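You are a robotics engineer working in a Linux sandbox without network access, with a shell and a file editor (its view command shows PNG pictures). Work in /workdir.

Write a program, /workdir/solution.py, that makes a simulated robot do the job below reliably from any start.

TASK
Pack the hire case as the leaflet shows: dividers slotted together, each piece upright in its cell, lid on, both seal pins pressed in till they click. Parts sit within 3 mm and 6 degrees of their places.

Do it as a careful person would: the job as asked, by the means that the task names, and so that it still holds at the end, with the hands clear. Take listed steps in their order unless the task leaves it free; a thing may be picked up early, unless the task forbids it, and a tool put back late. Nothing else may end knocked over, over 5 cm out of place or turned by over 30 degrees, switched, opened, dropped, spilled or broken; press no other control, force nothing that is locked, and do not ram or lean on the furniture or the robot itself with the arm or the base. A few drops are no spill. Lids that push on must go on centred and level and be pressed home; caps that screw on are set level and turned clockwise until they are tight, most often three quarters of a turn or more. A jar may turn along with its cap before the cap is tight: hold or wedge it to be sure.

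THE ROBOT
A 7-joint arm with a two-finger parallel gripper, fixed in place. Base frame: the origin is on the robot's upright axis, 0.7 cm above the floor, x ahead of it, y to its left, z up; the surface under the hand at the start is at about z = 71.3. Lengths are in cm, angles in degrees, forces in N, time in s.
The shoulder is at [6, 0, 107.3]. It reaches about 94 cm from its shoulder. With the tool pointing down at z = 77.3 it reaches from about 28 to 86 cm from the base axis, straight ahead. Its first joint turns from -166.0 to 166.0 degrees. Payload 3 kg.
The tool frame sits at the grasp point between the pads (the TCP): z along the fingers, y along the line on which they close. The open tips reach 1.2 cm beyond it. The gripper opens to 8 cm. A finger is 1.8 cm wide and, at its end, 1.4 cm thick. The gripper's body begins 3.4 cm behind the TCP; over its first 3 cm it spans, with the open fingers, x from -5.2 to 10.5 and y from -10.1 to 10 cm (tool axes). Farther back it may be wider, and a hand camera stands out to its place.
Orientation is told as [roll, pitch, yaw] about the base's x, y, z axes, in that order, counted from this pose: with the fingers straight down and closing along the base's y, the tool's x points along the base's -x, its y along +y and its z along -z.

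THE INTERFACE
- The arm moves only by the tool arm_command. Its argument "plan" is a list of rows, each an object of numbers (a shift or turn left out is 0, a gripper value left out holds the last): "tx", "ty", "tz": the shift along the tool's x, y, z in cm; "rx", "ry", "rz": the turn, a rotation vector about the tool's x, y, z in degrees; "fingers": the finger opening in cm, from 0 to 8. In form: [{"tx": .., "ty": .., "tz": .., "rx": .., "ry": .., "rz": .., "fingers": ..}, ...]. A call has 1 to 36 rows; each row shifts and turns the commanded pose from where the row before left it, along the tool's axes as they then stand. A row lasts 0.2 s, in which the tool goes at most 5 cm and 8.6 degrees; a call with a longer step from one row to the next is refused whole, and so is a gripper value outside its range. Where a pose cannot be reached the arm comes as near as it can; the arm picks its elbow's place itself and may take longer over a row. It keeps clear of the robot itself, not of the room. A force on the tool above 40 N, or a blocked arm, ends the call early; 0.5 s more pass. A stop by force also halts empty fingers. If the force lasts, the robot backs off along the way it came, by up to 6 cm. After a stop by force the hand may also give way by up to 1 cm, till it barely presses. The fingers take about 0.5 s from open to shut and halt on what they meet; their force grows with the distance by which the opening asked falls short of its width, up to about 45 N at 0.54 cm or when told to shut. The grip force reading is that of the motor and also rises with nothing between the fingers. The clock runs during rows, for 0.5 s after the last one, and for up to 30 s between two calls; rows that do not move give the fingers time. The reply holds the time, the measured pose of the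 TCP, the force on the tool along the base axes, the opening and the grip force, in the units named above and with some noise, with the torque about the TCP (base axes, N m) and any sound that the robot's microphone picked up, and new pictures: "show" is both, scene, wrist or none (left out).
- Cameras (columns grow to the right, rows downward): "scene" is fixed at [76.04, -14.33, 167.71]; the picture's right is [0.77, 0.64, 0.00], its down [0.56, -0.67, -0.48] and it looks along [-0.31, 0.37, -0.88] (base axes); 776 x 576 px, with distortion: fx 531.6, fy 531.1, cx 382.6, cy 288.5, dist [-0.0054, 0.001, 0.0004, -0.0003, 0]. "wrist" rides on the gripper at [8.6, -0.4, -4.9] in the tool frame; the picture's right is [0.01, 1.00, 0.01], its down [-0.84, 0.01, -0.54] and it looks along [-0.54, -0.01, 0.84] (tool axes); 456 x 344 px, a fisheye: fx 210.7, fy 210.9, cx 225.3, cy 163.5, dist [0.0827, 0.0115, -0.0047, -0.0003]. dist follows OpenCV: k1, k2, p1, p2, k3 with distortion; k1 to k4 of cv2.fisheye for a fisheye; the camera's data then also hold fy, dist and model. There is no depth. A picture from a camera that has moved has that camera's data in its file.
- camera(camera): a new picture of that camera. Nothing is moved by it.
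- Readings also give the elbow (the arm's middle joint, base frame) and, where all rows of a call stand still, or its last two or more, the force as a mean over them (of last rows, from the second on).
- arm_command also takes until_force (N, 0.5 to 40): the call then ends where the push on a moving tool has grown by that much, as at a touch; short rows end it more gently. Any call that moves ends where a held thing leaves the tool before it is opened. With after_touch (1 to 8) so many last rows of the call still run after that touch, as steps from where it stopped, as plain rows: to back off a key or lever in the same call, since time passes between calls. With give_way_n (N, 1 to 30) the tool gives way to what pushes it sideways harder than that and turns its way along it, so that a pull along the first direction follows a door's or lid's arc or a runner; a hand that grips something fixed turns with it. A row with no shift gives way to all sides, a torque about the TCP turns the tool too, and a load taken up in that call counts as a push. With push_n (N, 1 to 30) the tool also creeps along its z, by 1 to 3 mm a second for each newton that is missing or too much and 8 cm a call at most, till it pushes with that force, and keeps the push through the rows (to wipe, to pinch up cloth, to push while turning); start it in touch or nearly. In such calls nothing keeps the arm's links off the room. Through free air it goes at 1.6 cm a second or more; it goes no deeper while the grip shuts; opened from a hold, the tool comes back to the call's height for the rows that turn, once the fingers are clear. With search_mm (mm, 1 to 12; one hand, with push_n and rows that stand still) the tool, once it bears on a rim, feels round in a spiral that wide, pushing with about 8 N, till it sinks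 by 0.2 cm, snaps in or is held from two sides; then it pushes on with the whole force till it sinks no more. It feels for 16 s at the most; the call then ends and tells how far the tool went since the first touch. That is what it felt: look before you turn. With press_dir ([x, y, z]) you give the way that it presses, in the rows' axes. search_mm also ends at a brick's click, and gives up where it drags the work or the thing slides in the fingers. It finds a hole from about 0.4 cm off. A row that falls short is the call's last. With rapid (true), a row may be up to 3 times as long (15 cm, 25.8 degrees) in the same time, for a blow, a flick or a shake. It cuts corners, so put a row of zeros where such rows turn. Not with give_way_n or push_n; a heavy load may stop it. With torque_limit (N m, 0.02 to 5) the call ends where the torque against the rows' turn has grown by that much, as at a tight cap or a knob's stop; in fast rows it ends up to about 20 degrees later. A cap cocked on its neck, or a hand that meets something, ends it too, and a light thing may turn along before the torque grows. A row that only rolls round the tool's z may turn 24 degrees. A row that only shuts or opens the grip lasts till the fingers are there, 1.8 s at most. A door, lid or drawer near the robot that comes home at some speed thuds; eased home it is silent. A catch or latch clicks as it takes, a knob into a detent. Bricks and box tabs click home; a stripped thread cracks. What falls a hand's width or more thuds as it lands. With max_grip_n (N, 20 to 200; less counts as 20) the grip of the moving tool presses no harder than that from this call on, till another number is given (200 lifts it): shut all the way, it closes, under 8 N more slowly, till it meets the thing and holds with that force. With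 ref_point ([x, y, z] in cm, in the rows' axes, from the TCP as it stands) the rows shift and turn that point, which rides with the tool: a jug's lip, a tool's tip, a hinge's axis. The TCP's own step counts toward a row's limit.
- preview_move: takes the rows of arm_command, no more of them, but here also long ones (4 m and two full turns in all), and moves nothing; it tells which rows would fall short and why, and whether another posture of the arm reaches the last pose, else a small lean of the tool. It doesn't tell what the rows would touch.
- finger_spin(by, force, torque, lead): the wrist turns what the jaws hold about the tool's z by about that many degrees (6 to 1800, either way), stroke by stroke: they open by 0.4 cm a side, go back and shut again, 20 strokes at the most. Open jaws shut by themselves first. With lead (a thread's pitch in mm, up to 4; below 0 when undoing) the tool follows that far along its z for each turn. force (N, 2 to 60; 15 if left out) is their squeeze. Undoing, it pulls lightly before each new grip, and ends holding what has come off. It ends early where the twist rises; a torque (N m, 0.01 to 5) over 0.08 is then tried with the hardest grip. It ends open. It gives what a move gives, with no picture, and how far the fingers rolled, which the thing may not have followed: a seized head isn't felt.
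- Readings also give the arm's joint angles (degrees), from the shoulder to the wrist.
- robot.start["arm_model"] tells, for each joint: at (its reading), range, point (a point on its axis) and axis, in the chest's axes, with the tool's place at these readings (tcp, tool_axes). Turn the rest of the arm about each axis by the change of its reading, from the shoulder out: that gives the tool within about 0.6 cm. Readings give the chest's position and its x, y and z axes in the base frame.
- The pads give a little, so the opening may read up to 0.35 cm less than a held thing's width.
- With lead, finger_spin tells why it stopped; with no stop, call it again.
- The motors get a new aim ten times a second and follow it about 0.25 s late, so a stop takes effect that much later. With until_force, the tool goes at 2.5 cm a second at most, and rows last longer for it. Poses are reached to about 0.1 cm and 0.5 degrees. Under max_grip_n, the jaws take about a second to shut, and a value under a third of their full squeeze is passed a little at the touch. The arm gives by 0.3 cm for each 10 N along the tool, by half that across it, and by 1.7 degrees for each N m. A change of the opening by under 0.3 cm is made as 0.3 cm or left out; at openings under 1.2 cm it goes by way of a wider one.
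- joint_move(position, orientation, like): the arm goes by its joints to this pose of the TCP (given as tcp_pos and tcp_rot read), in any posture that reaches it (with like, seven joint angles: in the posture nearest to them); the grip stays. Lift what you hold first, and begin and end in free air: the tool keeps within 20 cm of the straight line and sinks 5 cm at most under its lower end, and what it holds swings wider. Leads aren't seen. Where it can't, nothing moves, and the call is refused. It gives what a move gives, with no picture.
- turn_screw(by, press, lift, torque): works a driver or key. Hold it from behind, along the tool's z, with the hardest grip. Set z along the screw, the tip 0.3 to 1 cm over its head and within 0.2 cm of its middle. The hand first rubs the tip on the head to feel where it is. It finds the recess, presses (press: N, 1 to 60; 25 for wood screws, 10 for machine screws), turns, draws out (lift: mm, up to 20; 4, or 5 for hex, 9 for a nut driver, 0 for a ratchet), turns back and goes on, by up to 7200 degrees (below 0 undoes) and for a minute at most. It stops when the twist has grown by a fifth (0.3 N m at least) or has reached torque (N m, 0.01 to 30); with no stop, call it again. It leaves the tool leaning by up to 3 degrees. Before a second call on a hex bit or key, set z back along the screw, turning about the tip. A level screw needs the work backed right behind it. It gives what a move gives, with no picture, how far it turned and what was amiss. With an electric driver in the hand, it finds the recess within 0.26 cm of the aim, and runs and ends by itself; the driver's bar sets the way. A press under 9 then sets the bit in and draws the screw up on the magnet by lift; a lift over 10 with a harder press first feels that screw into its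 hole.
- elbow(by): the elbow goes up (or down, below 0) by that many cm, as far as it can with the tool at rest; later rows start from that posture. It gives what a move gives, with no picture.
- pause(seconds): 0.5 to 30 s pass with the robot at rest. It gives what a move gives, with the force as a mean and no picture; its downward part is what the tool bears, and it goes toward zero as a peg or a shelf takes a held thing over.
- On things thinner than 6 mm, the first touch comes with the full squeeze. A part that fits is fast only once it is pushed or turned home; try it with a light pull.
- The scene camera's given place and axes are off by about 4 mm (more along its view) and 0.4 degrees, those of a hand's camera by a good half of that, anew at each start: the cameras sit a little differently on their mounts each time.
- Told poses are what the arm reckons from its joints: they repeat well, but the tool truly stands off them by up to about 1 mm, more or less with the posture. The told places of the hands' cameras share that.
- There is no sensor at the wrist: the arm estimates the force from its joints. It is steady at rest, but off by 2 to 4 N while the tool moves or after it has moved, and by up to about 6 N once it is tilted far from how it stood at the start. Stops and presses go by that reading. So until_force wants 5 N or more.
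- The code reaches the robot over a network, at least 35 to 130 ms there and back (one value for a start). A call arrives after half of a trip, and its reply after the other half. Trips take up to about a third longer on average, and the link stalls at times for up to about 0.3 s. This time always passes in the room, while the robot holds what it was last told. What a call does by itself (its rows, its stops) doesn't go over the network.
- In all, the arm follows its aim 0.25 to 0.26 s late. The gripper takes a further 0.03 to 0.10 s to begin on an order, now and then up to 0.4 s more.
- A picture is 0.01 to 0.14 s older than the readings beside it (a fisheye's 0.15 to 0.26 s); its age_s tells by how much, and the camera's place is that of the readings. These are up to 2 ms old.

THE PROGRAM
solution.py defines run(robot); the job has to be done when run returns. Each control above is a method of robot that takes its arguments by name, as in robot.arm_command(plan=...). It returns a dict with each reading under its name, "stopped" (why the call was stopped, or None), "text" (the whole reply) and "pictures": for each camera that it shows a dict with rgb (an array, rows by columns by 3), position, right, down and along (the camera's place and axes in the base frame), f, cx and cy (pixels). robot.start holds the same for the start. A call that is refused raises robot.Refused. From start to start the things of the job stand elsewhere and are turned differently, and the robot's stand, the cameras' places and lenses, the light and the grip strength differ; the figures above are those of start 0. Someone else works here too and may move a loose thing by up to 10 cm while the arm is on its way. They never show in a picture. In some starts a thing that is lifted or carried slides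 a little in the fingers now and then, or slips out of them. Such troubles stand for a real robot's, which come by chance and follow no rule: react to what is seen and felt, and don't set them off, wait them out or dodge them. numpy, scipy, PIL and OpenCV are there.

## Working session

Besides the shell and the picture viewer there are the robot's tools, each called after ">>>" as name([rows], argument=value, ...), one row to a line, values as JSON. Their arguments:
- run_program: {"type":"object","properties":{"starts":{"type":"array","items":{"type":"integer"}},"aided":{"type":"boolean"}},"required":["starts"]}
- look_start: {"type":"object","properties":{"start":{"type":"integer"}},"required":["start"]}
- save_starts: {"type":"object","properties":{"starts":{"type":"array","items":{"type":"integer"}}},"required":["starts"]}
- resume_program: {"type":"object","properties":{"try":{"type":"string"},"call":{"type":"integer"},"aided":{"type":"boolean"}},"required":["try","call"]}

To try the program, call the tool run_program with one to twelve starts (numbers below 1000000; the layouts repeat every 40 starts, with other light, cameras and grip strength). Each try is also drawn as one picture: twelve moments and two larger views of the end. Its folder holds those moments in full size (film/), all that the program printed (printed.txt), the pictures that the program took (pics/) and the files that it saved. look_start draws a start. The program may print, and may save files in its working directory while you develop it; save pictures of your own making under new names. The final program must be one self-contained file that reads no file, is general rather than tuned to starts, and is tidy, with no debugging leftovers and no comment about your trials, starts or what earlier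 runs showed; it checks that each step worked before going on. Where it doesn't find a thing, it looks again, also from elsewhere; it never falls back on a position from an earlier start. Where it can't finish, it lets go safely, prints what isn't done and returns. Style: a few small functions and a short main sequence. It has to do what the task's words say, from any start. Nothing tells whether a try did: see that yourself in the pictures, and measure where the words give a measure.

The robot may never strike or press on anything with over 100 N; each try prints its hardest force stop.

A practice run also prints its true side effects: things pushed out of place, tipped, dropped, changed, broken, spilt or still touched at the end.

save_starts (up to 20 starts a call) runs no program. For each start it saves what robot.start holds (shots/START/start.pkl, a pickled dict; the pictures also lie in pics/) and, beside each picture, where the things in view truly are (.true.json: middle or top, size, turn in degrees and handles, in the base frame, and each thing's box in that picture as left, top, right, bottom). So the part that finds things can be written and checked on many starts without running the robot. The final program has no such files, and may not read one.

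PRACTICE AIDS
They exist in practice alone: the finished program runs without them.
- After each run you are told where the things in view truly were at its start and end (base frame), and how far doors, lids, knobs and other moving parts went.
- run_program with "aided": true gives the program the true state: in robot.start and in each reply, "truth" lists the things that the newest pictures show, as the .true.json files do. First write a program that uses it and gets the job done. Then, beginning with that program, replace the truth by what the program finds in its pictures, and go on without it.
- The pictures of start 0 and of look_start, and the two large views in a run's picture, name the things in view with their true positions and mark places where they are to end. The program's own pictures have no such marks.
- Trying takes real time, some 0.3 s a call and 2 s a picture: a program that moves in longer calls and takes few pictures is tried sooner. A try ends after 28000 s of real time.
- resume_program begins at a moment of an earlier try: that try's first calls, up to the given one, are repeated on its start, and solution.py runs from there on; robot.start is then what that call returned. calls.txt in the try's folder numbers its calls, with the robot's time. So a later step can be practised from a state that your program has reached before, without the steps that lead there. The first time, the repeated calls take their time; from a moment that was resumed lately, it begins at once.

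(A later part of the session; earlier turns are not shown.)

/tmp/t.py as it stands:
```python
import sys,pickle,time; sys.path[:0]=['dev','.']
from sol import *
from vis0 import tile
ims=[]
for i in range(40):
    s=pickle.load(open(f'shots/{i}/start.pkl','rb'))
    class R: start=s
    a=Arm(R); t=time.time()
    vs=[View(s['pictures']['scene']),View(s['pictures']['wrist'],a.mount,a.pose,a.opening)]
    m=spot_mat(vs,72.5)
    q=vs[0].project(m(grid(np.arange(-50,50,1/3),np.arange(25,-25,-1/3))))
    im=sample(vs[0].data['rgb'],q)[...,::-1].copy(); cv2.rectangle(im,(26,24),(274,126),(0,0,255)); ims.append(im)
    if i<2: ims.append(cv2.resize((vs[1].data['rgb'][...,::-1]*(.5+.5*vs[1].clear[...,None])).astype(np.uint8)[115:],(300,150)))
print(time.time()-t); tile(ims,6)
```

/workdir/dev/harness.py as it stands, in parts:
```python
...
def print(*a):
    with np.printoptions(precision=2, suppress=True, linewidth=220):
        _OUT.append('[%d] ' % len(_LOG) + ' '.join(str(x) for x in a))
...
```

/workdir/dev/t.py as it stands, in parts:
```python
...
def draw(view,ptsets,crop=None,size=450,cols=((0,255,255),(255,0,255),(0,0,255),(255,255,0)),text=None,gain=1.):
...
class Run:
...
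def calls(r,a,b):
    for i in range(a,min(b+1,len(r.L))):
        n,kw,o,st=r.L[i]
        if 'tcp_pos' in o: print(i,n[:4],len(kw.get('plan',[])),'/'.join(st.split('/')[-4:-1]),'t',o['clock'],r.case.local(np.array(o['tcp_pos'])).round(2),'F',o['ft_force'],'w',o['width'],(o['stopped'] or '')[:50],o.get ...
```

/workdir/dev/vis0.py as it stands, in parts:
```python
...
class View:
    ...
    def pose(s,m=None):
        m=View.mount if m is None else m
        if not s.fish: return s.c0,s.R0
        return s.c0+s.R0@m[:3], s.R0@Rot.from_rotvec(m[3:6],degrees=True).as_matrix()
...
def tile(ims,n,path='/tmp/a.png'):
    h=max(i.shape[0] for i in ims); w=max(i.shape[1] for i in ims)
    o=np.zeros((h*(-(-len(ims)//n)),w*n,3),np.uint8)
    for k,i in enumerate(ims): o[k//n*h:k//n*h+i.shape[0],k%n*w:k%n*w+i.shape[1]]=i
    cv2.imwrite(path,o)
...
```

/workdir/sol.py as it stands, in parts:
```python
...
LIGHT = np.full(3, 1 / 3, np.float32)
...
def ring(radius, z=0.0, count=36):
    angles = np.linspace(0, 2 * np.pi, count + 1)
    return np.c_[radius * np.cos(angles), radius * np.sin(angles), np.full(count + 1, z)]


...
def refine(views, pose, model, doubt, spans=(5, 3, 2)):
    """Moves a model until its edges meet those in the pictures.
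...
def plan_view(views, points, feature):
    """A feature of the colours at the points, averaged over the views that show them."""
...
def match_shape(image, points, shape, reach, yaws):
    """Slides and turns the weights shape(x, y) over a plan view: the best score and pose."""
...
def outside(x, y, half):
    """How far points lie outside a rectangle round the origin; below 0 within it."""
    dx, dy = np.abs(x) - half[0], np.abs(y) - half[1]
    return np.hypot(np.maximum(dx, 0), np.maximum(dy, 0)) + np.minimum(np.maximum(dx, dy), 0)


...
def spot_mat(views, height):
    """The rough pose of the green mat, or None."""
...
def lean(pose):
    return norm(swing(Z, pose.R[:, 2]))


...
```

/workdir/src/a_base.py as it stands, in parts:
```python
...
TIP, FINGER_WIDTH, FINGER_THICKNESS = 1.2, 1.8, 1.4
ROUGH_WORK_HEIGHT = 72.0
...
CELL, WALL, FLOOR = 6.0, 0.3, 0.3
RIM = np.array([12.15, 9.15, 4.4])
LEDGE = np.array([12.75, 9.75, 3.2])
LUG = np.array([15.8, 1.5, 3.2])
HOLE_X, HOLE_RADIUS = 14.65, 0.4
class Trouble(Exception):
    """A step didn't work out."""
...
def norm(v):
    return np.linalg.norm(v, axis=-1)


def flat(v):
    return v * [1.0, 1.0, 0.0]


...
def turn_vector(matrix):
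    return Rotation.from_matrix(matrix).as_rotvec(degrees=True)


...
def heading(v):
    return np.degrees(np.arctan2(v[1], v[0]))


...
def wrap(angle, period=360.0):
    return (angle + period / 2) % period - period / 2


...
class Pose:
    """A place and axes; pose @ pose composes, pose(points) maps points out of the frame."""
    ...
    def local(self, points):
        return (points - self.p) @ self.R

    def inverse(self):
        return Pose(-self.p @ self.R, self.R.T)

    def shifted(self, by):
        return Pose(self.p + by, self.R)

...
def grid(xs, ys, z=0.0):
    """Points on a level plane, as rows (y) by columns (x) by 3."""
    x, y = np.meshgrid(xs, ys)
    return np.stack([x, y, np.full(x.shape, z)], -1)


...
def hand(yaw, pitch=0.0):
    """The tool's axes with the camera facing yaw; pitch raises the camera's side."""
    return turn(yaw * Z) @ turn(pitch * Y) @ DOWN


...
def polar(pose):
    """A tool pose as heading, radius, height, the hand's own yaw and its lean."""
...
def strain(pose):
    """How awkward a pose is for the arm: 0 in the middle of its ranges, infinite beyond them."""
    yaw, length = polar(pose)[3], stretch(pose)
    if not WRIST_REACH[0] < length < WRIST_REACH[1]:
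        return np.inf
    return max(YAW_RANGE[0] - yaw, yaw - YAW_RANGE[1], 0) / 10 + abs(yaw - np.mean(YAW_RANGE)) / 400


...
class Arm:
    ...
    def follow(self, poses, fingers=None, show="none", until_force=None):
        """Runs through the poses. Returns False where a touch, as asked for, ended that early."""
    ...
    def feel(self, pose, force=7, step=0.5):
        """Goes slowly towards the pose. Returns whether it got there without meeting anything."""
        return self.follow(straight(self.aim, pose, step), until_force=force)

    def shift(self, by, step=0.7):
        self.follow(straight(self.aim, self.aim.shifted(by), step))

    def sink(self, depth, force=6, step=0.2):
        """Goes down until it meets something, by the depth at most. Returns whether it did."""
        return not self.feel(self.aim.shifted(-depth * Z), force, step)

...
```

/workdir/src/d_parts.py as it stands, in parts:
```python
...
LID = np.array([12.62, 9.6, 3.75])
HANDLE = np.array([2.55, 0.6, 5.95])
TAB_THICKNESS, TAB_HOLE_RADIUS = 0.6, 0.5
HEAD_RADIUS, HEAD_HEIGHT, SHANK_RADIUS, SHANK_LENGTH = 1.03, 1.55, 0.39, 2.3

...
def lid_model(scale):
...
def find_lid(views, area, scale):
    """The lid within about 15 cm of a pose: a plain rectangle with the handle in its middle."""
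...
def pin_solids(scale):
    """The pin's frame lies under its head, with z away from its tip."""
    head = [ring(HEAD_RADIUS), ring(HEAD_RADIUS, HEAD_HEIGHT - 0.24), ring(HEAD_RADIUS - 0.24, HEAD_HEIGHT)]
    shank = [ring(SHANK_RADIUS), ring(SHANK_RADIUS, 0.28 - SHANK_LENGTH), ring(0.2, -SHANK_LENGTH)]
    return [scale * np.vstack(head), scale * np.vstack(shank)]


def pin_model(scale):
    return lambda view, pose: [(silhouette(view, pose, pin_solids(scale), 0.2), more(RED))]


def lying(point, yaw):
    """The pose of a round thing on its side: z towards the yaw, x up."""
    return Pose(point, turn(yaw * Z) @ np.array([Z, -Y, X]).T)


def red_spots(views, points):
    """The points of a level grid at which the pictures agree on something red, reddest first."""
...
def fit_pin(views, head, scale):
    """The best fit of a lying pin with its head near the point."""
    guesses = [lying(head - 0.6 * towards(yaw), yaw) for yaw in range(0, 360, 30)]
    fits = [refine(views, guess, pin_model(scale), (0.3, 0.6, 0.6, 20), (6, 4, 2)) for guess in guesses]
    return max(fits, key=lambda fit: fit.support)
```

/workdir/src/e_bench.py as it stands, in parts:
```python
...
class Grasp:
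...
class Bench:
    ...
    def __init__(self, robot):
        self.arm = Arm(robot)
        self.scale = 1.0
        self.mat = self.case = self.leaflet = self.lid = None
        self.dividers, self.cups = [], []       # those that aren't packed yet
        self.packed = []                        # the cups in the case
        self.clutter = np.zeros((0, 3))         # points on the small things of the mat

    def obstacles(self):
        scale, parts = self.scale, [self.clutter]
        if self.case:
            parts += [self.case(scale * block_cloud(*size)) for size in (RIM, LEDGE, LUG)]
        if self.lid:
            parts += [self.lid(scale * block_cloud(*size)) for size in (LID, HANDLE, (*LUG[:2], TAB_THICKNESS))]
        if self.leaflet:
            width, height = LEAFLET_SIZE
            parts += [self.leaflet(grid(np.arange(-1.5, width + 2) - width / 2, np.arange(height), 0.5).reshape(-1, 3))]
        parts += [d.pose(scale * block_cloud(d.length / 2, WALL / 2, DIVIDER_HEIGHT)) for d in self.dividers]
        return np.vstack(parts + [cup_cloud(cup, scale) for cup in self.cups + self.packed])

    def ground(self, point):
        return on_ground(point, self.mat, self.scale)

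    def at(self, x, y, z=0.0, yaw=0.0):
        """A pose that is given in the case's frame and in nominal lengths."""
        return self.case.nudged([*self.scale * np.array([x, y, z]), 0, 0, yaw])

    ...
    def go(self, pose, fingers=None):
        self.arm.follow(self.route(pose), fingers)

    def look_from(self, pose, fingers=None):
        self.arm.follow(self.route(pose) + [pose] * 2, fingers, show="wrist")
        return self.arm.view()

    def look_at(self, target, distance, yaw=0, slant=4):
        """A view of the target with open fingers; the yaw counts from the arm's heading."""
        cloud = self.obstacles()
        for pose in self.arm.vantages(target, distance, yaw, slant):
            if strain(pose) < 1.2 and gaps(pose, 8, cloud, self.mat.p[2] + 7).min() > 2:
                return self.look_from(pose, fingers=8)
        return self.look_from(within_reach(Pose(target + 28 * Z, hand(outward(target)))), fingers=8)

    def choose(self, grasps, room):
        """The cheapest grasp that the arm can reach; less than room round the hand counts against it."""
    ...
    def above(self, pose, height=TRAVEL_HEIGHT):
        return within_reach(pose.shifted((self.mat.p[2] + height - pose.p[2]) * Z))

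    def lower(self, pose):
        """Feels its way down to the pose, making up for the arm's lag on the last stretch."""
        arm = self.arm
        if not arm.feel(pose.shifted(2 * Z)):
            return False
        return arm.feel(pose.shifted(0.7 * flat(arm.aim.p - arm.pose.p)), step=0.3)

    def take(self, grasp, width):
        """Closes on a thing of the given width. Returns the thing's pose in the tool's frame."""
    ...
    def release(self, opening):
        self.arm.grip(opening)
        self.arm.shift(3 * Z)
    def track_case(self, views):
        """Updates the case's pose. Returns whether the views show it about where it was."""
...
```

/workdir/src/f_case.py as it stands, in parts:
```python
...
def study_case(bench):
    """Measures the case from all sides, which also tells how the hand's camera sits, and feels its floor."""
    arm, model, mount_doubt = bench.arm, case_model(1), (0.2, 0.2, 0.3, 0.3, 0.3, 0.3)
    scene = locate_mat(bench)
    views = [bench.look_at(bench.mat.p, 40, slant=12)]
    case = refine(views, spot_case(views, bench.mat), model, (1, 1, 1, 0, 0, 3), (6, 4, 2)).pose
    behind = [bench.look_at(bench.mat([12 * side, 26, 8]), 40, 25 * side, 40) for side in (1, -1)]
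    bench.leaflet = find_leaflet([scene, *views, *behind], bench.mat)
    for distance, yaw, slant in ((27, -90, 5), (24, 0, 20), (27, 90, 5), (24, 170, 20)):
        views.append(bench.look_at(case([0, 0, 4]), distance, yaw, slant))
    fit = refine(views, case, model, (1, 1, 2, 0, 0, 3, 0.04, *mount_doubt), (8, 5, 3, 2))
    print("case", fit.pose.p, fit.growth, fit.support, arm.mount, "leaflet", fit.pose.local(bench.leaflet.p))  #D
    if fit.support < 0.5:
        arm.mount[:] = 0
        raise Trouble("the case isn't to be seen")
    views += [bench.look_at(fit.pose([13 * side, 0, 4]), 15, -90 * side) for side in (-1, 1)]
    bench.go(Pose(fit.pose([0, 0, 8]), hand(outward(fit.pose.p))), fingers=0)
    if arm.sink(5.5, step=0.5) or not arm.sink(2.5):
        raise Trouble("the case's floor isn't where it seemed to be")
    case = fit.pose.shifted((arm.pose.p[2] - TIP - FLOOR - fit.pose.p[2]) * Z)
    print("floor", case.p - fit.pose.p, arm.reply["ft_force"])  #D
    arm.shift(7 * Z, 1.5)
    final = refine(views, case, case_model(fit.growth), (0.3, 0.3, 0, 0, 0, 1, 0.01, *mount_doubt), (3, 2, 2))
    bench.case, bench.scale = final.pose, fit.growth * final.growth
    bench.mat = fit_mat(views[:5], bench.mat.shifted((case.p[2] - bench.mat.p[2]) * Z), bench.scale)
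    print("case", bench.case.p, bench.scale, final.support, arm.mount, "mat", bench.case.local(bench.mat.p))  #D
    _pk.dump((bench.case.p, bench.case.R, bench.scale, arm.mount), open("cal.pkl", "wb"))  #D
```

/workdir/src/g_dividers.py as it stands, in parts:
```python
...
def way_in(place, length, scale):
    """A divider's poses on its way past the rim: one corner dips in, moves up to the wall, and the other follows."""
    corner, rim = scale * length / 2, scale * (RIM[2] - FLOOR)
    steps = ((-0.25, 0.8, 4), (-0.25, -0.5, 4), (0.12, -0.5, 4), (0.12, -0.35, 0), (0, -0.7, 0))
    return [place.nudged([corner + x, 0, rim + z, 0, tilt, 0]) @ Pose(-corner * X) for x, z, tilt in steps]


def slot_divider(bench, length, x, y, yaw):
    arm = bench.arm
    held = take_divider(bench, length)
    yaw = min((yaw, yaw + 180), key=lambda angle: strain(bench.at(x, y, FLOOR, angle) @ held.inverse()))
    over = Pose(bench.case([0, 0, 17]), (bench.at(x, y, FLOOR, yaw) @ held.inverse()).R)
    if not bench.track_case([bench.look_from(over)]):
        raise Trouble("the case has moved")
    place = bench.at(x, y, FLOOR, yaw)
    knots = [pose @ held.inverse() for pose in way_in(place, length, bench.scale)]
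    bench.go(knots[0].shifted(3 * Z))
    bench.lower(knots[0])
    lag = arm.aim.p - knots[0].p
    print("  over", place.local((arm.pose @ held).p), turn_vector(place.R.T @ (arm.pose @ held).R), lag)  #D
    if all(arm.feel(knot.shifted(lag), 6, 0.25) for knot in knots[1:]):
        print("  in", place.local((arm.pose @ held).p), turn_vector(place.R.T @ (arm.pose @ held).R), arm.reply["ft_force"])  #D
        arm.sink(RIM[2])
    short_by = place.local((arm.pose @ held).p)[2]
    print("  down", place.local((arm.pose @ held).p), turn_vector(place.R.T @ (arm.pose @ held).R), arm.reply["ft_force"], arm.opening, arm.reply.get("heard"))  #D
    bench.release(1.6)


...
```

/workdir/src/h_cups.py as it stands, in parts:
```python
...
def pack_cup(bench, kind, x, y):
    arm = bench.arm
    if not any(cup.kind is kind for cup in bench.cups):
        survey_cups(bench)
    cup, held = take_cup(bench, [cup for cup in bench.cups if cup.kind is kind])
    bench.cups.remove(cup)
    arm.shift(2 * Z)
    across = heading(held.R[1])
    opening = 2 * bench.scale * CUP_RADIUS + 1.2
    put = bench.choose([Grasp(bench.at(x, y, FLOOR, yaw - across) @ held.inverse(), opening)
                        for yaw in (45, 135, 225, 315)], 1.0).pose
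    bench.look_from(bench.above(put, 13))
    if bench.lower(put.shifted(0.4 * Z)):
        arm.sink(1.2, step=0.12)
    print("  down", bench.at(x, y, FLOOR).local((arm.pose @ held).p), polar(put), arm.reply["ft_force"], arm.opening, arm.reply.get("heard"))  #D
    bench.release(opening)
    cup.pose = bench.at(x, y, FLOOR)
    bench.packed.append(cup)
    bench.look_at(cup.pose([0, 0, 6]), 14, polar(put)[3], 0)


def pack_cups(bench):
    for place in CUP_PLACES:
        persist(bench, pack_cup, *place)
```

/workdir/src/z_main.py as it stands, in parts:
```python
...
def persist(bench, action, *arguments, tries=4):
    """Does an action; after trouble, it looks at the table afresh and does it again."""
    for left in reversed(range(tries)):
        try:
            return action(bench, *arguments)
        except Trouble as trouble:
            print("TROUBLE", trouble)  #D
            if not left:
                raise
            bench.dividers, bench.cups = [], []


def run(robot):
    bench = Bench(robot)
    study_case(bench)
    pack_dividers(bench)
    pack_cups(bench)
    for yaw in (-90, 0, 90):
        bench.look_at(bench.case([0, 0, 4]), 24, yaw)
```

View /tmp/a.png

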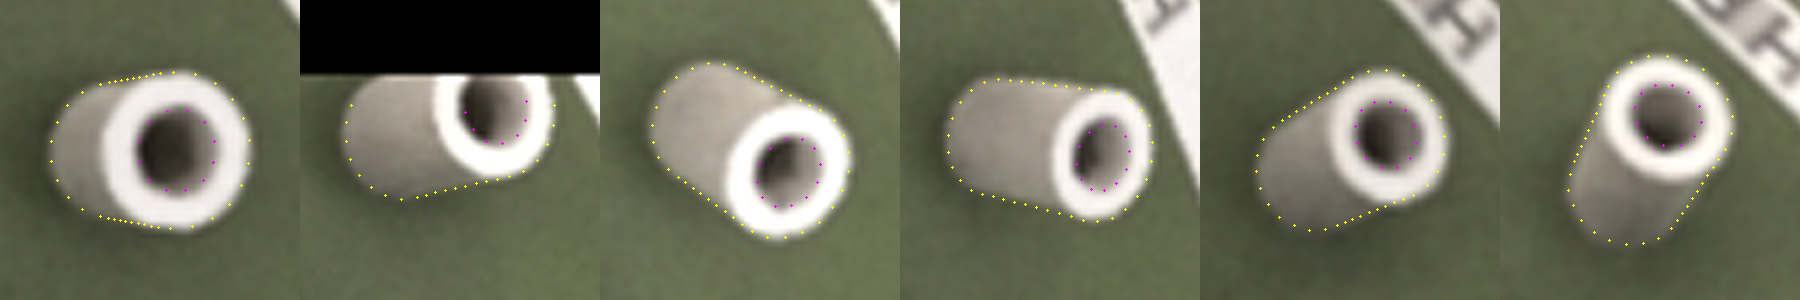

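```bash
cd /workdir && cat >> src/d_parts.py <<'E'


def find_holders(views, mat, scale):
    """The feet of the two white tubes that stand on the mat."""
    def shape(x, y):
        r = np.hypot(x, y) / HOLDER_RADIUS
        return np.select([r < 0.5, r < 1, r < 1.25], [-1.0, 1.0, -0.9])

    points = mat(grid(np.arange(-20, 20, 0.1), np.arange(-17, -6, 0.1), scale * HOLDER_HEIGHT))
    image, feet = plan_view(views, points, lambda colours, shown: colours @ LIGHT), []
    image -= np.median(image)
    for _ in range(2):
        top = match_shape(image, points, shape, 1.2, [0])[1].p
        image[norm(points - top) < 1.5] = 0
        feet.append(top - scale * HOLDER_HEIGHT * Z)
    return feet
E
python3 - <<'E'
def sub(p,a,b,n=1):
    s=open(p).read(); assert a in s,(p,a); open(p,'w').write(s.replace(a,b,n))
sub('src/d_parts.py',"HEAD_RADIUS, HEAD_HEIGHT,","HOLDER_RADIUS, HOLDER_HEIGHT = 0.88, 2.45\nHEAD_RADIUS, HEAD_HEIGHT,")
sub('src/f_case.py',"    case = refine(views, spot_case","    bench.mat = spot_mat([scene, *views], ROUGH_WORK_HEIGHT) or bench.mat\n    case = refine(views, spot_case")
sub('src/g_dividers.py','(0.12, -0.5, 4), (0.12, -0.35, 0)','(0.05, -0.5, 4), (0.05, -0.35, 0)')
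sub('src/g_dividers.py','''    if all(arm.feel(knot.shifted(lag), 6, 0.25) for knot in knots[1:]):
        print("  in", place.local((arm.pose @ held).p), turn_vector(place.R.T @ (arm.pose @ held).R), arm.reply["ft_force"])  #D
        arm.sink(RIM[2])
''','''    for knot in knots[1:]:
        if not arm.feel(knot.shifted(lag), 6, 0.25):
            print("  caught", place.local((arm.pose @ held).p), turn_vector(place.R.T @ (arm.pose @ held).R), arm.reply["ft_force"])  #D
    arm.sink(RIM[2])
''')
sub('src/h_cups.py',"bench.at(x, y, FLOOR, yaw - across)","bench.at(x, y, FLOOR + 0.4, yaw - across)")
sub('src/h_cups.py',"if bench.lower(put.shifted(0.4 * Z)):","if bench.lower(put):")
sub('src/h_cups.py',"    bench.look_at(cup.pose([0, 0, 6]), 14, polar(put)[3], 0)\n","    bench.track_case([bench.look_at(cup.pose([0, 0, 6]), 14, polar(put)[3], 0)])\n")
sub('src/h_cups.py',"def pack_cups(bench):\n","def pack_cups(bench):\n    bench.track_case([bench.look_at(bench.case([0, 0, 4]), 22, yaw) for yaw in (0, 90)])\n")
sub('src/z_main.py',"        bench.look_at(bench.case([0, 0, 4]), 24, yaw)\n","        bench.look_at(bench.case([0, 0, 4]), 24, yaw)\n    persist(bench, close_case)\n    seal_case(bench)\n    bench.look_at(bench.case([0, 0, 4]), 30)\n")
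sub('src/e_bench.py',"        self.clutter = np.zeros((0, 3))         # points on the small things of the mat\n","        self.pins, self.holders = [], []\n")
sub('src/e_bench.py',"        scale, parts = self.scale, [self.clutter]\n","""        scale, parts = self.scale, [np.zeros((0, 3))]
        parts += [foot + scale * ring(HOLDER_RADIUS, z, 12) for foot in self.holders for z in (0.8, 1.6, HOLDER_HEIGHT)]
        parts += [pin(solid) for pin in self.pins for solid in pin_solids(scale)]
""")
sub('src/z_main.py',"bench.dividers, bench.cups = [], []","bench.dividers, bench.cups, bench.pins = [], [], []")
E
cat > src/i_lid.py <<'E'


# ---------------------------------------------------------------- step 4: the lid

def take_lid(bench):
    """Lifts the lid by its handle, first drawing its tab out from under the case's ledge."""
    arm, scale = bench.arm, bench.scale
    views = [bench.look_at(bench.lid([0, 0, 4]), 25, yaw) for yaw in (70, 0)]
    fit = find_lid(views, Pose(bench.ground(bench.case.p) + flat(bench.lid.p - bench.case.p)), scale)
    print("lid", bench.case.local(fit.pose.p), round(wrap(fit.pose.yaw - bench.case.yaw, 180)), round(lean(fit.pose), 1), round(fit.support, 2))  #D
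    if fit.support < 0.4:
        raise Trouble("the lid isn't to be seen")
    bench.lid = fit.pose
    grips = [Pose((scale * (LID[2] + 0.45) + TIP) * Z, hand(yaw)) for yaw in (0, 180)]
    grip = min(grips, key=lambda grip: strain(fit.pose @ grip))
    views.append(bench.look_from(bench.above(fit.pose @ grip, 16), fingers=8))
    close = refine(views, fit.pose, lid_model(scale), (0.3, 0.3, 0.1, 0.5, 0.5, 1), (3, 2))
    print("  relook", fit.pose.local(close.pose.p), round(close.support, 2))  #D
    bench.go(bench.above(close.pose @ grip, 11), fingers=4)
    held = bench.take(Grasp(close.pose @ grip, 4, thing=close), 2 * scale * HANDLE[1])
    bench.lid = None
    arm.feel(arm.aim.shifted(0.8 * Z), 10)
    arm.feel(arm.aim.shifted(-4 * bench.case.R[:, 0]), 10)
    arm.feel(arm.aim.shifted(4 * Z), 10)
    arm.shift(10 * Z, 1.5)
    return held


def close_case(bench):
    arm = bench.arm
    bench.track_case([bench.look_at(bench.case([0, 0, 4]), 22, yaw) for yaw in (-90, 90)])
    held = take_lid(bench)
    places = [bench.at(0, 0, LEDGE[2], yaw) for yaw in (0, 180)]
    place = min(places, key=lambda place: abs(wrap(place.yaw - (arm.aim @ held).yaw)))
    seated = place @ held.inverse()
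    bench.look_from(bench.above(seated, 20))
    bench.go(seated.shifted(7 * Z))
    if bench.lower(seated.shifted(1.6 * Z)):
        arm.sink(2.4, 10)
    print("  down", place.local((arm.pose @ held).p), turn_vector(place.R.T @ (arm.pose @ held).R), arm.reply["ft_force"], arm.opening, arm.reply.get("heard"))  #D
    bench.release(4)
    bench.lid = place
    views = [bench.look_at(bench.case([0, 0, 6]), 22, yaw) for yaw in (90, 0)]
    fit = refine(views, place, lid_model(bench.scale), (0.3, 0.3, 0.3, 2, 2, 1), (5, 3, 2))
    print("  lid on", place.local(fit.pose.p), turn_vector(place.R.T @ fit.pose.R), round(fit.support, 2))  #D
E
cat > src/j_pins.py <<'E'


# ---------------------------------------------------------------- step 5: the pins

PIN_SLANT = 50.0        # of the hand as it picks up a lying pin, so that it can then stand it up
PIN_SPOTS = ((-8, -17), (14, -17), (-30, -17), (-8, 10), (16, 8), (36, 6), (36, -17), (-30, 6))


def pin_grip(slant, yaw=0):
    """The tool's pose on a pin's head, in the pin's frame; a slant leans the hand over the head's end."""
    return Pose(np.array([0.5 + slant / 500, 0, 0.75 + slant / 140]), lying(X, 0).R.T @ hand(yaw, slant))


def examine_pin(bench, head):
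    """The pose of the pin whose head is near the point, from two close views, or None."""
    views = [bench.look_at(head, 18, yaw, 12) for yaw in (0, 90)]
    spots = red_spots(views, head + grid(*[np.arange(-4, 4, 0.2)] * 2))
    if not len(spots):
        return None
    head = min(spots, key=lambda spot: norm(spot - head))
    fit = fit_pin(views, bench.ground(head) + bench.scale * Z, bench.scale)
    print("pin", bench.case.local(fit.pose.p), round(wrap(heading(fit.pose.R[:, 2]) - bench.case.yaw)), round(fit.support, 2))  #D
    return fit if fit.support > 0.45 else None


def search_pin(bench):
    """Looks over the table until it finds a loose pin."""
    for x, y in PIN_SPOTS:
        views = [bench.look_at(bench.at(x, y).p, 27)]
        bench.holders = bench.holders or find_holders(views, bench.mat, bench.scale)
        spots = red_spots(views, bench.at(x, y)(grid(*[np.arange(-17, 17, 0.25)] * 2, 1.0)))
        for head in spots[outside(*bench.case.local(spots).T[:2], bench.scale * LUG) > 2][:3]:
            fit = examine_pin(bench, head)
            if fit:
                return fit
    raise Trouble("no loose pin is to be seen")


def lay_out_pin(bench):
    """Moves a pin to the cleared end of the mat, with its head towards the case. Returns the head's place."""
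    arm, width = bench.arm, 2 * bench.scale * HEAD_RADIUS
    pin = search_pin(bench)
    grasp = bench.choose([Grasp(pin.pose @ pin_grip(0, yaw).shifted(along * Z), width + slack, 2 * abs(along), pin)
                          for yaw in (0, 180) for slack in (1.4, 0.6) for along in (0, 0.4, -0.4, 0.8, -0.8)], 0.6)
    print("  grasp", pin.pose.local(grasp.pose.p), polar(grasp.pose), round(grasp.opening, 1), [bench.case.local(h)[:2] for h in bench.holders])  #D
    bench.go(bench.above(grasp.pose, 10), fingers=grasp.opening)
    held = bench.take(grasp, width)
    arm.shift(3 * Z)
    laid = lying(bench.at(30, -6, HEAD_RADIUS).p, bench.case.yaw + 180)
    bench.go(bench.above(laid @ held.inverse(), 6))
    if bench.lower((laid @ held.inverse()).shifted(0.3 * Z)):
        arm.sink(0.6, step=0.12)
    print("  laid", laid.local((arm.pose @ held).p), arm.opening)  #D
    bench.release(width + 1.4)
    return laid([0, 0, HEAD_HEIGHT / 2])


def stand_pin(bench, side):
    arm, width = bench.arm, 2 * bench.scale * HEAD_RADIUS
    pin = examine_pin(bench, lay_out_pin(bench))
    if not pin:
        raise Trouble("the pin isn't where it was laid")
    grasp = Grasp(pin.pose @ pin_grip(PIN_SLANT), width + 3, thing=pin)
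    view = bench.look_from(grasp.pose.shifted(5 * Z), fingers=grasp.opening)
    fit = refine([view], pin.pose, pin_model(bench.scale), (0, 0.3, 0.3, 5), (5, 3, 2))
    print("  relook", pin.pose.local(fit.pose.p), turn_vector(pin.pose.R.T @ fit.pose.R), round(fit.support, 2), polar(grasp.pose))  #D
    held = bench.take(Grasp(fit.pose @ pin_grip(PIN_SLANT), grasp.opening, thing=fit), width)
    arm.shift(3 * Z)
    tab = LUG[2] + TAB_THICKNESS
    put = bench.choose([Grasp(bench.at(side * HOLE_X, 0, tab + SHANK_LENGTH + 0.3, 90 - 90 * side + by) @ held.inverse(), width, abs(by) / 30)
                        for by in (0, 15, -15, 30, -30)], 1.0).pose
    view = bench.look_from(put.shifted(7 * Z))
    fit = refine([view], arm.pose @ held, pin_model(bench.scale), (0.2, 0.05, 0.2, 1, 3), (5, 3, 2))
    print("  in hand", (arm.pose @ held).local(fit.pose([0, 0, -2.3])), turn_vector((arm.pose @ held).R.T @ fit.pose.R), round(fit.support, 2), polar(put))  #D
    if bench.lower(put):
        arm.sink(2.3, 7)
    print("  down", bench.at(side * HOLE_X, 0, tab).local((arm.pose @ held).p), arm.reply["ft_force"], arm.opening, arm.reply.get("heard"))  #D
    arm.follow([arm.aim], show="wrist")  #D
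    bench.release(width + 2)


def press_pin(bench, side):
    arm = bench.arm
    top = bench.at(side * HOLE_X, 0, LUG[2] + TAB_THICKNESS + HEAD_HEIGHT)
    home = min((top @ Pose(TIP * Z, hand(yaw)) for yaw in (0, 180)), key=strain)
    bench.look_from(home.shifted(6 * Z), fingers=0)
    if bench.lower(home.shifted(1.2 * Z)):
        arm.sink(2.6, 30, 0.15)
    print("  pressed", top.local(arm.pose.p) - TIP * Z, arm.reply["ft_force"], arm.reply.get("heard"), arm.reply["stopped"])  #D
    arm.shift(4 * Z)


def seal_case(bench):
    for side in (-1, 1):
        persist(bench, stand_pin, side)
        press_pin(bench, side)
E
dev/mk.sh dev/harness.py
```

```text
(no output)
```

>>> run_program(starts=[0,1,3,4], aided=true)

```text
start 0: the program ran to its end; ended at 72 s after 24 calls; force stops 1, the hardest at 105 N; side effects: hc long0 is still touched; picture: runs/012_start0/film.png
truly, at the start (base frame, cm): long divider middle [15.4, 44.8, 73.8], turned 135.0 degrees; long divider middle [17.2, 46.6, 73.8], turned 135.0 degrees; short divider middle [10.0, 39.5, 73.8], turned 135.0 degrees; short divider middle [12.3, 39.4, 73.8], turned 135.0 degrees; short divider middle [13.6, 43.1, 73.8], turned 135.0 degrees; shot glass middle [24.2, 20.6, 74.5], turned -178.0 degrees; shot glass middle [32.1, 12.3, 74.5], turned 31.0 degrees; shot glass middle [72.3, 13.3, 74.8], turned 153.0 degrees; shot glass middle [62.0, 34.0, 74.5], turned 35.0 degrees; votive glass middle [58.7, -12.7, 74.1], turned -154.0 degrees; votive glass middle [76.4, 5.2, 74.1], turned -153.0 degrees; votive glass middle [65.1, 25.0, 74.7], turned -31.0 degrees; votive glass middle [47.6, 8.6, 74.7], turned 37.0 degrees; sauce pot middle [51.0, -1.2, 74.6], turned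 104.0 degrees; sauce pot middle [62.8, -6.5, 74.3], turned 109.0 degrees; sauce pot middle [59.1, 12.3, 74.6], turned 93.0 degrees
truly, at the end (base frame, cm): long divider middle [15.4, 44.8, 73.8], turned 135.0 degrees; long divider middle [17.2, 46.6, 73.8], turned 135.0 degrees; short divider middle [10.0, 39.5, 73.8], turned 135.0 degrees; short divider middle [12.3, 39.4, 73.8], turned 135.0 degrees; short divider middle [13.6, 43.1, 73.8], turned 135.0 degrees; shot glass middle [24.2, 20.6, 74.5], turned -178.0 degrees; shot glass middle [32.1, 12.4, 74.5], turned 31.0 degrees; shot glass middle [72.3, 13.3, 74.8], turned 153.0 degrees; shot glass middle [62.0, 34.0, 74.5], turned 35.0 degrees; votive glass middle [58.7, -12.7, 74.1], turned -154.0 degrees; votive glass middle [76.4, 5.2, 74.1], turned -153.0 degrees; votive glass middle [65.1, 25.0, 74.7], turned -31.0 degrees; votive glass middle [47.6, 8.6, 74.7], turned 37.0 degrees; sauce pot middle [51.0, -1.2, 74.6], turned 104.0 degrees; sauce pot middle [62.8, -6.5, 74.3], turned 108.0 degrees; sauce pot middle [59.1, 12.3, 74.6], turned 93.0 degrees
bench.take(grasp, WALL)
  File "solution.py", line 996, in take
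    arm.grip(0)
    ~~~~~~~~^^^
  File "solution.py", line 304, in grip
    self.follow([self.aim] * 3, fingers=opening)
    ~~~~~~~~~~~^^^^^^^^^^^^^^^^^^^^^^^^^^^^^^^^^
  File "solution.py", line 300, in follow
    raise Trouble(stopped or "a pose is out of reach")
<run_path>.Trouble: stopped in row 2: the force on the tool passed its limit at 105 N (the readings are from after the stop); the commanded pose is now the measured one

cpu 3 calls 25 pics 16

start 1: the program ran to its end; ended at 823 s after 357 calls; force stops 0; side effects: none; picture: runs/012_start1/film.png
truly, at the start (base frame, cm): long divider middle [16.4, 62.9, 75.3], turned 143.0 degrees; long divider middle [16.9, 66.2, 75.3], turned 139.0 degrees; short divider middle [11.0, 57.9, 75.3], turned 139.0 degrees; short divider middle [12.0, 60.5, 75.3], turned 139.0 degrees; short divider middle [13.6, 62.4, 75.3], turned 139.0 degrees; shot glass middle [63.7, 35.3, 76.3], turned -47.0 degrees; shot glass middle [65.4, 12.6, 75.8], turned -161.0 degrees; shot glass middle [76.7, 45.3, 75.8], turned 125.0 degrees; shot glass middle [57.8, 32.7, 76.3], turned 163.0 degrees; votive glass middle [52.4, 18.4, 76.0], turned 61.0 degrees; votive glass middle [46.0, 23.1, 75.9], turned -38.0 degrees; votive glass middle [84.5, 35.8, 75.7], turned 131.0 degrees; votive glass middle [64.1, 51.6, 76.2], turned -140.0 degrees; sauce pot middle [37.2, 34.4, 76.1], turned 40.0 degrees; sauce pot middle [70.8, 18.5, 75.6], turned -76.0 degrees; sauce pot middle [79.3, 29.9, 75.6], turned 146.0 degrees
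truly, at the end (base frame, cm): long divider middle [43.0, 51.8, 75.6], turned 140.0 degrees; long divider middle [46.8, 56.2, 75.6], turned 140.0 degrees; short divider middle [44.9, 54.0, 75.7], turned 50.0 degrees; short divider middle [40.5, 57.7, 75.7], turned 50.0 degrees; short divider middle [49.3, 50.3, 75.6], turned 50.0 degrees; shot glass middle [38.9, 51.4, 76.7], turned -57.0 degrees; shot glass middle [46.5, 60.3, 76.7], turned -126.0 degrees; shot glass middle [43.3, 47.7, 76.7], turned 174.0 degrees; shot glass middle [50.9, 56.6, 76.7], turned -162.0 degrees; votive glass middle [42.7, 55.6, 76.6], turned 95.0 degrees; votive glass middle [38.1, 59.5, 76.6], turned -33.0 degrees; votive glass middle [51.5, 48.4, 76.6], turned 46.0 degrees; votive glass middle [47.0, 52.2, 76.6], turned -165.0 degrees; sauce pot middle [34.5, 55.3, 76.5], turned 44.0 degrees; sauce pot middle [41.9, 64.1, 76.5], turned -42.0 degrees; sauce pot middle [47.8, 44.0, 76.5], turned -180.0 degrees
  pin = examine_pin(bench, lay_out_pin(bench))
                             ~~~~~~~~~~~^^^^^^^
  File "solution.py", line 1296, in lay_out_pin
    grasp = bench.choose([Grasp(pin.pose @ pin_grip(0, yaw).shifted(along * Z), width + slack, 2 * abs(along), pin)
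                          for yaw in (0, 180) for slack in (1.4, 0.6) for along in (0, 0.4, -0.4, 0.8, -0.8)], 0.6)
  File "solution.py", line 977, in choose
    raise Trouble("the hand has no room")
<run_path>.Trouble: the hand has no room

cpu 16 calls 358 pics 102

start 3: the program ran to its end; ended at 760 s after 335 calls; force stops 0; side effects: none; picture: runs/012_start3/film.png
truly, at the start (base frame, cm): long divider middle [9.3, 52.1, 74.0], turned 136.0 degrees; long divider middle [11.2, 54.0, 74.0], turned 136.0 degrees; short divider middle [3.7, 46.3, 74.0], turned 136.0 degrees; short divider middle [5.5, 48.2, 74.0], turned 136.0 degrees; short divider middle [7.4, 50.1, 74.0], turned 136.0 degrees; shot glass middle [43.4, 14.4, 75.1], turned -24.0 degrees; shot glass middle [54.1, 23.2, 75.1], turned 179.0 degrees; shot glass middle [55.6, -0.3, 75.1], turned 34.0 degrees; shot glass middle [53.9, 13.0, 75.1], turned -144.0 degrees; votive glass middle [60.9, 22.1, 75.0], turned 119.0 degrees; votive glass middle [51.0, -0.5, 75.0], turned -123.0 degrees; votive glass middle [59.0, 36.7, 75.0], turned 39.0 degrees; votive glass middle [60.0, 29.0, 75.0], turned -19.0 degrees; sauce pot middle [50.1, 5.5, 74.9], turned -20.0 degrees; sauce pot middle [66.6, 4.5, 74.7], turned 42.0 degrees; sauce pot middle [31.9, 21.1, 74.9], turned 5.0 degrees
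truly, at the end (base frame, cm): long divider middle [42.5, 40.9, 74.4], turned 136.0 degrees; long divider middle [38.2, 36.5, 74.4], turned 136.0 degrees; short divider middle [44.8, 34.4, 74.4], turned 46.0 degrees; short divider middle [35.9, 43.1, 74.4], turned 45.0 degrees; short divider middle [40.4, 38.7, 74.4], turned 46.0 degrees; shot glass middle [33.9, 36.5, 75.5], turned 7.0 degrees; shot glass middle [47.0, 41.1, 75.5], turned -161.0 degrees; shot glass middle [38.3, 32.2, 75.5], turned 48.0 degrees; shot glass middle [42.5, 45.4, 75.5], turned -113.0 degrees; votive glass middle [42.6, 36.6, 75.4], turned -180.0 degrees; votive glass middle [47.1, 32.3, 75.4], turned -2.0 degrees; votive glass middle [38.2, 41.0, 75.4], turned 85.0 degrees; votive glass middle [33.7, 45.3, 75.4], turned -4.0 degrees; sauce pot middle [42.7, 27.9, 75.3], turned 23.0 degrees; sauce pot middle [51.5, 36.7, 75.3], turned 88.0 degrees; sauce pot middle [29.4, 40.8, 75.3], turned 6.0 degrees
  pin = examine_pin(bench, lay_out_pin(bench))
                             ~~~~~~~~~~~^^^^^^^
  File "solution.py", line 1296, in lay_out_pin
    grasp = bench.choose([Grasp(pin.pose @ pin_grip(0, yaw).shifted(along * Z), width + slack, 2 * abs(along), pin)
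                          for yaw in (0, 180) for slack in (1.4, 0.6) for along in (0, 0.4, -0.4, 0.8, -0.8)], 0.6)
  File "solution.py", line 977, in choose
    raise Trouble("the hand has no room")
<run_path>.Trouble: the hand has no room

cpu 21 calls 336 pics 100

start 4: the program ran to its end; ended at 713 s after 315 calls; force stops 0; side effects: none; picture: runs/012_start4/film.png
truly, at the start (base frame, cm): long divider middle [16.2, 61.5, 74.4], turned 137.0 degrees; long divider middle [18.7, 63.7, 74.4], turned 136.0 degrees; short divider middle [11.7, 56.4, 74.4], turned 136.0 degrees; short divider middle [13.5, 58.2, 74.4], turned 136.0 degrees; short divider middle [15.4, 58.9, 74.4], turned 136.0 degrees; shot glass middle [57.9, 13.0, 75.4], turned 19.0 degrees; shot glass middle [62.8, 6.5, 74.9], turned 54.0 degrees; shot glass middle [68.1, 31.7, 75.4], turned -29.0 degrees; shot glass middle [54.9, 61.0, 74.9], turned 2.0 degrees; votive glass middle [45.6, 23.6, 75.3], turned 108.0 degrees; votive glass middle [58.4, 26.9, 75.3], turned 11.0 degrees; votive glass middle [80.1, 36.8, 75.1], turned -59.0 degrees; votive glass middle [77.3, 21.0, 74.8], turned -164.0 degrees; sauce pot middle [51.6, 18.7, 75.3], turned 84.0 degrees; sauce pot middle [43.1, 32.4, 75.3], turned -112.0 degrees; sauce pot middle [63.8, 38.1, 75.3], turned -45.0 degrees
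truly, at the end (base frame, cm): long divider middle [48.3, 51.9, 74.8], turned 136.0 degrees; short divider middle [46.3, 49.7, 74.8], turned 46.0 degrees; short divider middle [42.0, 53.8, 74.8], turned 46.0 degrees; short divider middle [50.5, 45.7, 74.8], turned 46.0 degrees; shot glass middle [52.5, 51.9, 75.8], turned 36.0 degrees; shot glass middle [48.2, 56.0, 75.8], turned -13.0 degrees; votive glass middle [48.3, 47.7, 75.7], turned 110.0 degrees; votive glass middle [44.2, 51.8, 75.7], turned 27.0 degrees; votive glass middle [52.6, 43.6, 75.7], turned -27.0 degrees; votive glass middle [40.0, 55.8, 75.7], turned -133.0 degrees; sauce pot middle [56.7, 47.9, 75.6], turned -29.0 degrees; sauce pot middle [43.9, 60.1, 75.6], turned -176.0 degrees; case lid middle [29.0, 77.5, 75.4], turned 49.0 degrees; seal pin middle [37.9, 24.8, 73.0], turned -119.0 degrees; seal pin middle [62.4, 60.2, 73.0], turned -109.0 degrees; olive kit board middle [41.7, 48.3, 73.5], turned -44.0 degrees
.p[2] + 0.35:
           ~~~~~~~~~~^^^^^^^^^^^^
  File "solution.py", line 985, in lower
    if not arm.feel(pose.shifted(2 * Z)):
           ~~~~~~~~^^^^^^^^^^^^^^^^^^^^^
  File "solution.py", line 308, in feel
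    return self.follow(straight(self.aim, pose, step), until_force=force)
           ~~~~~~~~~~~^^^^^^^^^^^^^^^^^^^^^^^^^^^^^^^^^^^^^^^^^^^^^^^^^^^
  File "solution.py", line 300, in follow
    raise Trouble(stopped or "a pose is out of reach")
<run_path>.Trouble: a pose is out of reach

cpu 15 calls 316 pics 92
```

```bash
cd /workdir; head -7 runs/012_start0/out.txt | cut -c1-400; python3 - <<'E'
exec(open('dev/t.py').read())
r=Run('012_start0'); calls(r,19,24); print(r.L[24][2]['text'][:500])
for i in (21,22,23,24):
    o=r.L[i][2]; print(i,o['tcp_pos'],o['tcp_rot'],o['wrist_torque'],o['grasp_force'],[ (t['centre'],t['tilt']) for t in o['truth'] if 'long' in t['name']])
tile([draw(r.view(20),[],None,800),cv2.imread(sorted(glob.glob(r.path+'/film/*'))[-1])],2)
print(sorted(glob.glob(r.path+'/film/*'))[-3:])
E
for k in 1 3 4; do grep -v "track\|  down\|  over\|divider\|glass\|pot \|File\|~~\|\^\^" runs/012_start$k/out.txt | cut -c1-200 | tail -n +5; done
```

```text
[9] case [44.12 32.03 71.89] 0.9680432948212923 0.9508881922675027 [-0.04 -0.09 -0.27 -0.07  0.17 -0.5 ] leaflet [ 6.29 23.89 -0.49]
[15] floor [0.   0.   0.15] [-0.1, 0.7, 2.7]
[16] case [44.12 32.03 72.04] 0.9655258207574586 0.9553805774278216 [ 0.01 -0.01 -0.33  0.01  0.06 -0.42] mat [-2.47 -4.16  0.  ]
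[19] store [-27.7    2.6   -0.11] [(23.4, array([-29.38,  -8.77]), np.float64(0.95)), (23.4, array([-29.37, -11.27]), np.float64(0.96)), (17.4, array([-29.39, -13.77]), np.float64(1.0)), (17.4, array([-29.4 , -18.79]), np.float64(0.69)), (17.4, array([-27.71, -17.27]), np.float64(0.99))]
[21] divider 23.4 grasp [0.   0.   3.12] 0.7 [78.17 45.82 75.16 56.78  0.   -0.  ] relook [ 0.07 -0.    0.  ] -0.05 1.0
Traceback (most recent call last):
  File "solution.py", line 1401, in run
20 arm_ 14 slot_divider/take_divider/look_from t 64.0 [-35.29 -11.31  16.  ] F [-0.1, -0.4, -0.6] w 8.0   P
21 arm_ 7 slot_divider/take_divider/go t 66.3 [-29.23 -11.3    8.99] F [1.3, 0.8, 1.8] w 0.7   
22 arm_ 8 take/lower/feel t 68.5 [-29.26 -11.36   5.08] F [0.5, 1.2, 2.0] w 0.7   
23 arm_ 7 take/lower/feel t 70.5 [-29.25 -11.25   3.03] F [-0.4, 2.0, 1.2] w 0.7   
24 arm_ 3 take_divider/take/grip t 71.6 [-29.23 -11.27   3.07] F [1.0, 1.7, 0.3] w 0.23 stopped in row 2: the force on the tool passed its  
clock: 71.6
tcp_pos: [15.49, 44.75, 75.11]
tcp_rot: [0.2, -0.1, 134.9]
ft_force: [1.0, 1.7, 0.3]
mean force: [0.05, 1.16, 2.62]
wrist_torque: [0.06, 0.09, 0.02]
width: 0.23
grasp_force: 45.1
joint angles: [76.9, 26.5, 0.9, 142.4, -1.0, 11.2, -56.3]
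elbow: [10.79, 21.01, 131.92]
joints allow a turn about the tool's z of: [210.0, -200.0]
chest position: [-0.0, 0.01, 107.29]
chest axes: [[1.0, 0.0, 0.0], [0.0, 1.0, 0.0], [0.0, 0.0, 1.0]]
stops so far: 1, the hardest at 105 N
stopped in row 2: the f
21 [15.47, 44.73, 81.03] [0.2, -0.1, 135.0] [-0.05, 0.22, 0.06] 0.1 [([15.4, 44.8, 73.8], 0), ([17.2, 46.6, 73.8], 0)]
22 [15.41, 44.71, 77.12] [0.2, -0.1, 134.9] [-0.03, 0.14, 0.17] 0.1 [([15.4, 44.8, 73.8], 0), ([17.2, 46.6, 73.8], 0)]
23 [15.49, 44.78, 75.07] [0.1, -0.1, 134.9] [-0.05, -0.18, 0.26] 0.2 [([15.4, 44.8, 73.8], 0), ([17.2, 46.6, 73.8], 0)]
24 [15.49, 44.75, 75.11] [0.2, -0.1, 134.9] [0.06, 0.09, 0.02] 45.1 [([15.4, 44.8, 73.8], 0), ([17.2, 46.6, 73.8], 0)]
['/workdir/runs/012_start0/film/09_64s.png', '/workdir/runs/012_start0/film/10_71s.png', '/workdir/runs/012_start0/film/11_72s.png']
[117] cups [('sa', 32.1, -1.3, 0, 0.81), ('vo', 16.1, 10.6, 0, 0.65), ('sa', 6.8, -19.8, 0, 0.63), ('vo', 21.0, -22.2, 10, 0.63), ('vo', 28.8, -21.6, 12, 0.59), ('sh', 42.4, -18.2, 0, 0.57), ('sa', 42
[292] lid [-27.62   2.56  -0.17] 0 0.4 0.78
[293]   relook [-0.02  0.01  0.01] 0.78
[310]   lid on [ 0.    0.01 -0.1 ] [-0.53 -0.15  0.2 ] 0.87
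[314] pin [ 13.53 -20.03   1.05] -164 0.99
[315]   grasp [0.5  0.   0.75] [ 40.41  46.68  75.06 115.62   0.    -0.  ] 3.4 [array([ -5.63, -15.87]), array([  0.87, -15.9 ])]
[324]   laid [-0.05  0.14  0.03] 1.89
[328] pin [28.92 -5.74  1.21] -179 1.0
[329]   relook [ 0.    0.01 -0.03] [0.22 0.   0.  ] 1.0 [ 29.27  64.62  75.32 111.   -46.68 -17.92]
[335]   in hand [-0.46 -0.07 -2.24] [-0.53  2.88  0.  ] 0.89 [ 66.44  69.13  80.88 -91.77 -40.18   1.25]
[345]   pressed [-0.07  0.08 -1.42] [0.8, 1.6, 1.1] None None
[349] pin [-17.53  -5.35   1.18] 46 0.99
[349] TROUBLE the hand has no room
[352] pin [-17.54  -5.33   1.17] 45 1.0
[352] TROUBLE the hand has no room
[355] pin [-17.53  -5.38   1.31] 45 1.0
[355] TROUBLE the hand has no room
[358] pin [-17.58  -5.35   1.12] 45 0.95
[358] TROUBLE the hand has no room
Traceback (most recent call last):
<run_path>.Trouble: the hand has no room

cpu 16 calls 358 pics 102
[117] cups [('sa', 6.3, -18.4, 0, 0.75), ('sa', 30.2, -16.9, 0, 0.74), ('vo', 26.4, 2.4, 0, 0.7), ('vo', 35.0, -20.5, 0, 0.64), ('vo', 20.9, 6.8, 0, 0.63), ('sa', 42.1, -6.1, 13, 0.63), ('sa', 38.1, 1
[195] TROUBLE stopped in row 4: the held thing left the tool; the commanded pose is now the measured one
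[201] cups [('sa', 30.2, -17.0, 0, 0.76), ('sa', 6.3, -18.5, 0, 0.74), ('sa', 42.1, -6.1, 13, 0.63), ('sa', 38.1, 12.0, 0, 0.61), ('sh', 19.2, -15.3, 0, 0.58), ('sh', 20.6, -1.7, 0, 0.53), ('sh', 38.2
[306] lid [-30.09   2.52  -0.13] 1 0.7 0.81
[307]   relook [ 0.03  0.04 -0.02] 0.82
[324]   lid on [-0.05 -0.04 -0.08] [ 0.62 -0.04 -0.02] 0.79
[327] pin [ -1.   -19.98   1.17] -165 0.89
[327] TROUBLE the hand has no room
[330] pin [ -1.01 -20.     1.16] -165 0.91
[330] TROUBLE the hand has no room
[333] pin [ -1.03 -19.99   1.  ] -165 0.93
[333] TROUBLE the hand has no room
[336] pin [ -1.02 -20.     1.14] -165 0.93
[336] TROUBLE the hand has no room
Traceback (most recent call last):
<run_path>.Trouble: the hand has no room

cpu 21 calls 336 pics 100
[117] cups [('sa', 20.6, 3.7, 0, 0.79), ('sa', 9.7, -14.7, 0, 0.78), ('vo', 24.5, -8.1, 0, 0.7), ('vo', 17.5, -19.3, 0, 0.68), ('vo', 42.2, 0.7, 0, 0.64), ('vo', 33.3, 13.5, 10, 0.63), ('sa', 25.4, -1
[292] lid [-31.72   8.07  -0.18] -87 0.4 0.85
[293]   relook [ 0.    0.01 -0.01] 0.87
[295] TROUBLE a pose is out of reach
[299] lid [-31.72   8.1   -0.16] -87 0.4 0.86
[300]   relook [ 0.01 -0.    0.01] 0.87
[302] TROUBLE a pose is out of reach
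[306] lid [-31.69   8.08  -0.17] -87 0.3 0.9
[307]   relook [0.   0.01 0.  ] 0.88
[309] TROUBLE a pose is out of reach
[313] lid [-31.75   8.07  -0.16] -87 0.4 0.88
[314]   relook [ 0.01 -0.    0.03] 0.86
[316] TROUBLE a pose is out of reach
Traceback (most recent call last):
<run_path>.Trouble: a pose is out of reach

cpu 15 calls 316 pics 92
```

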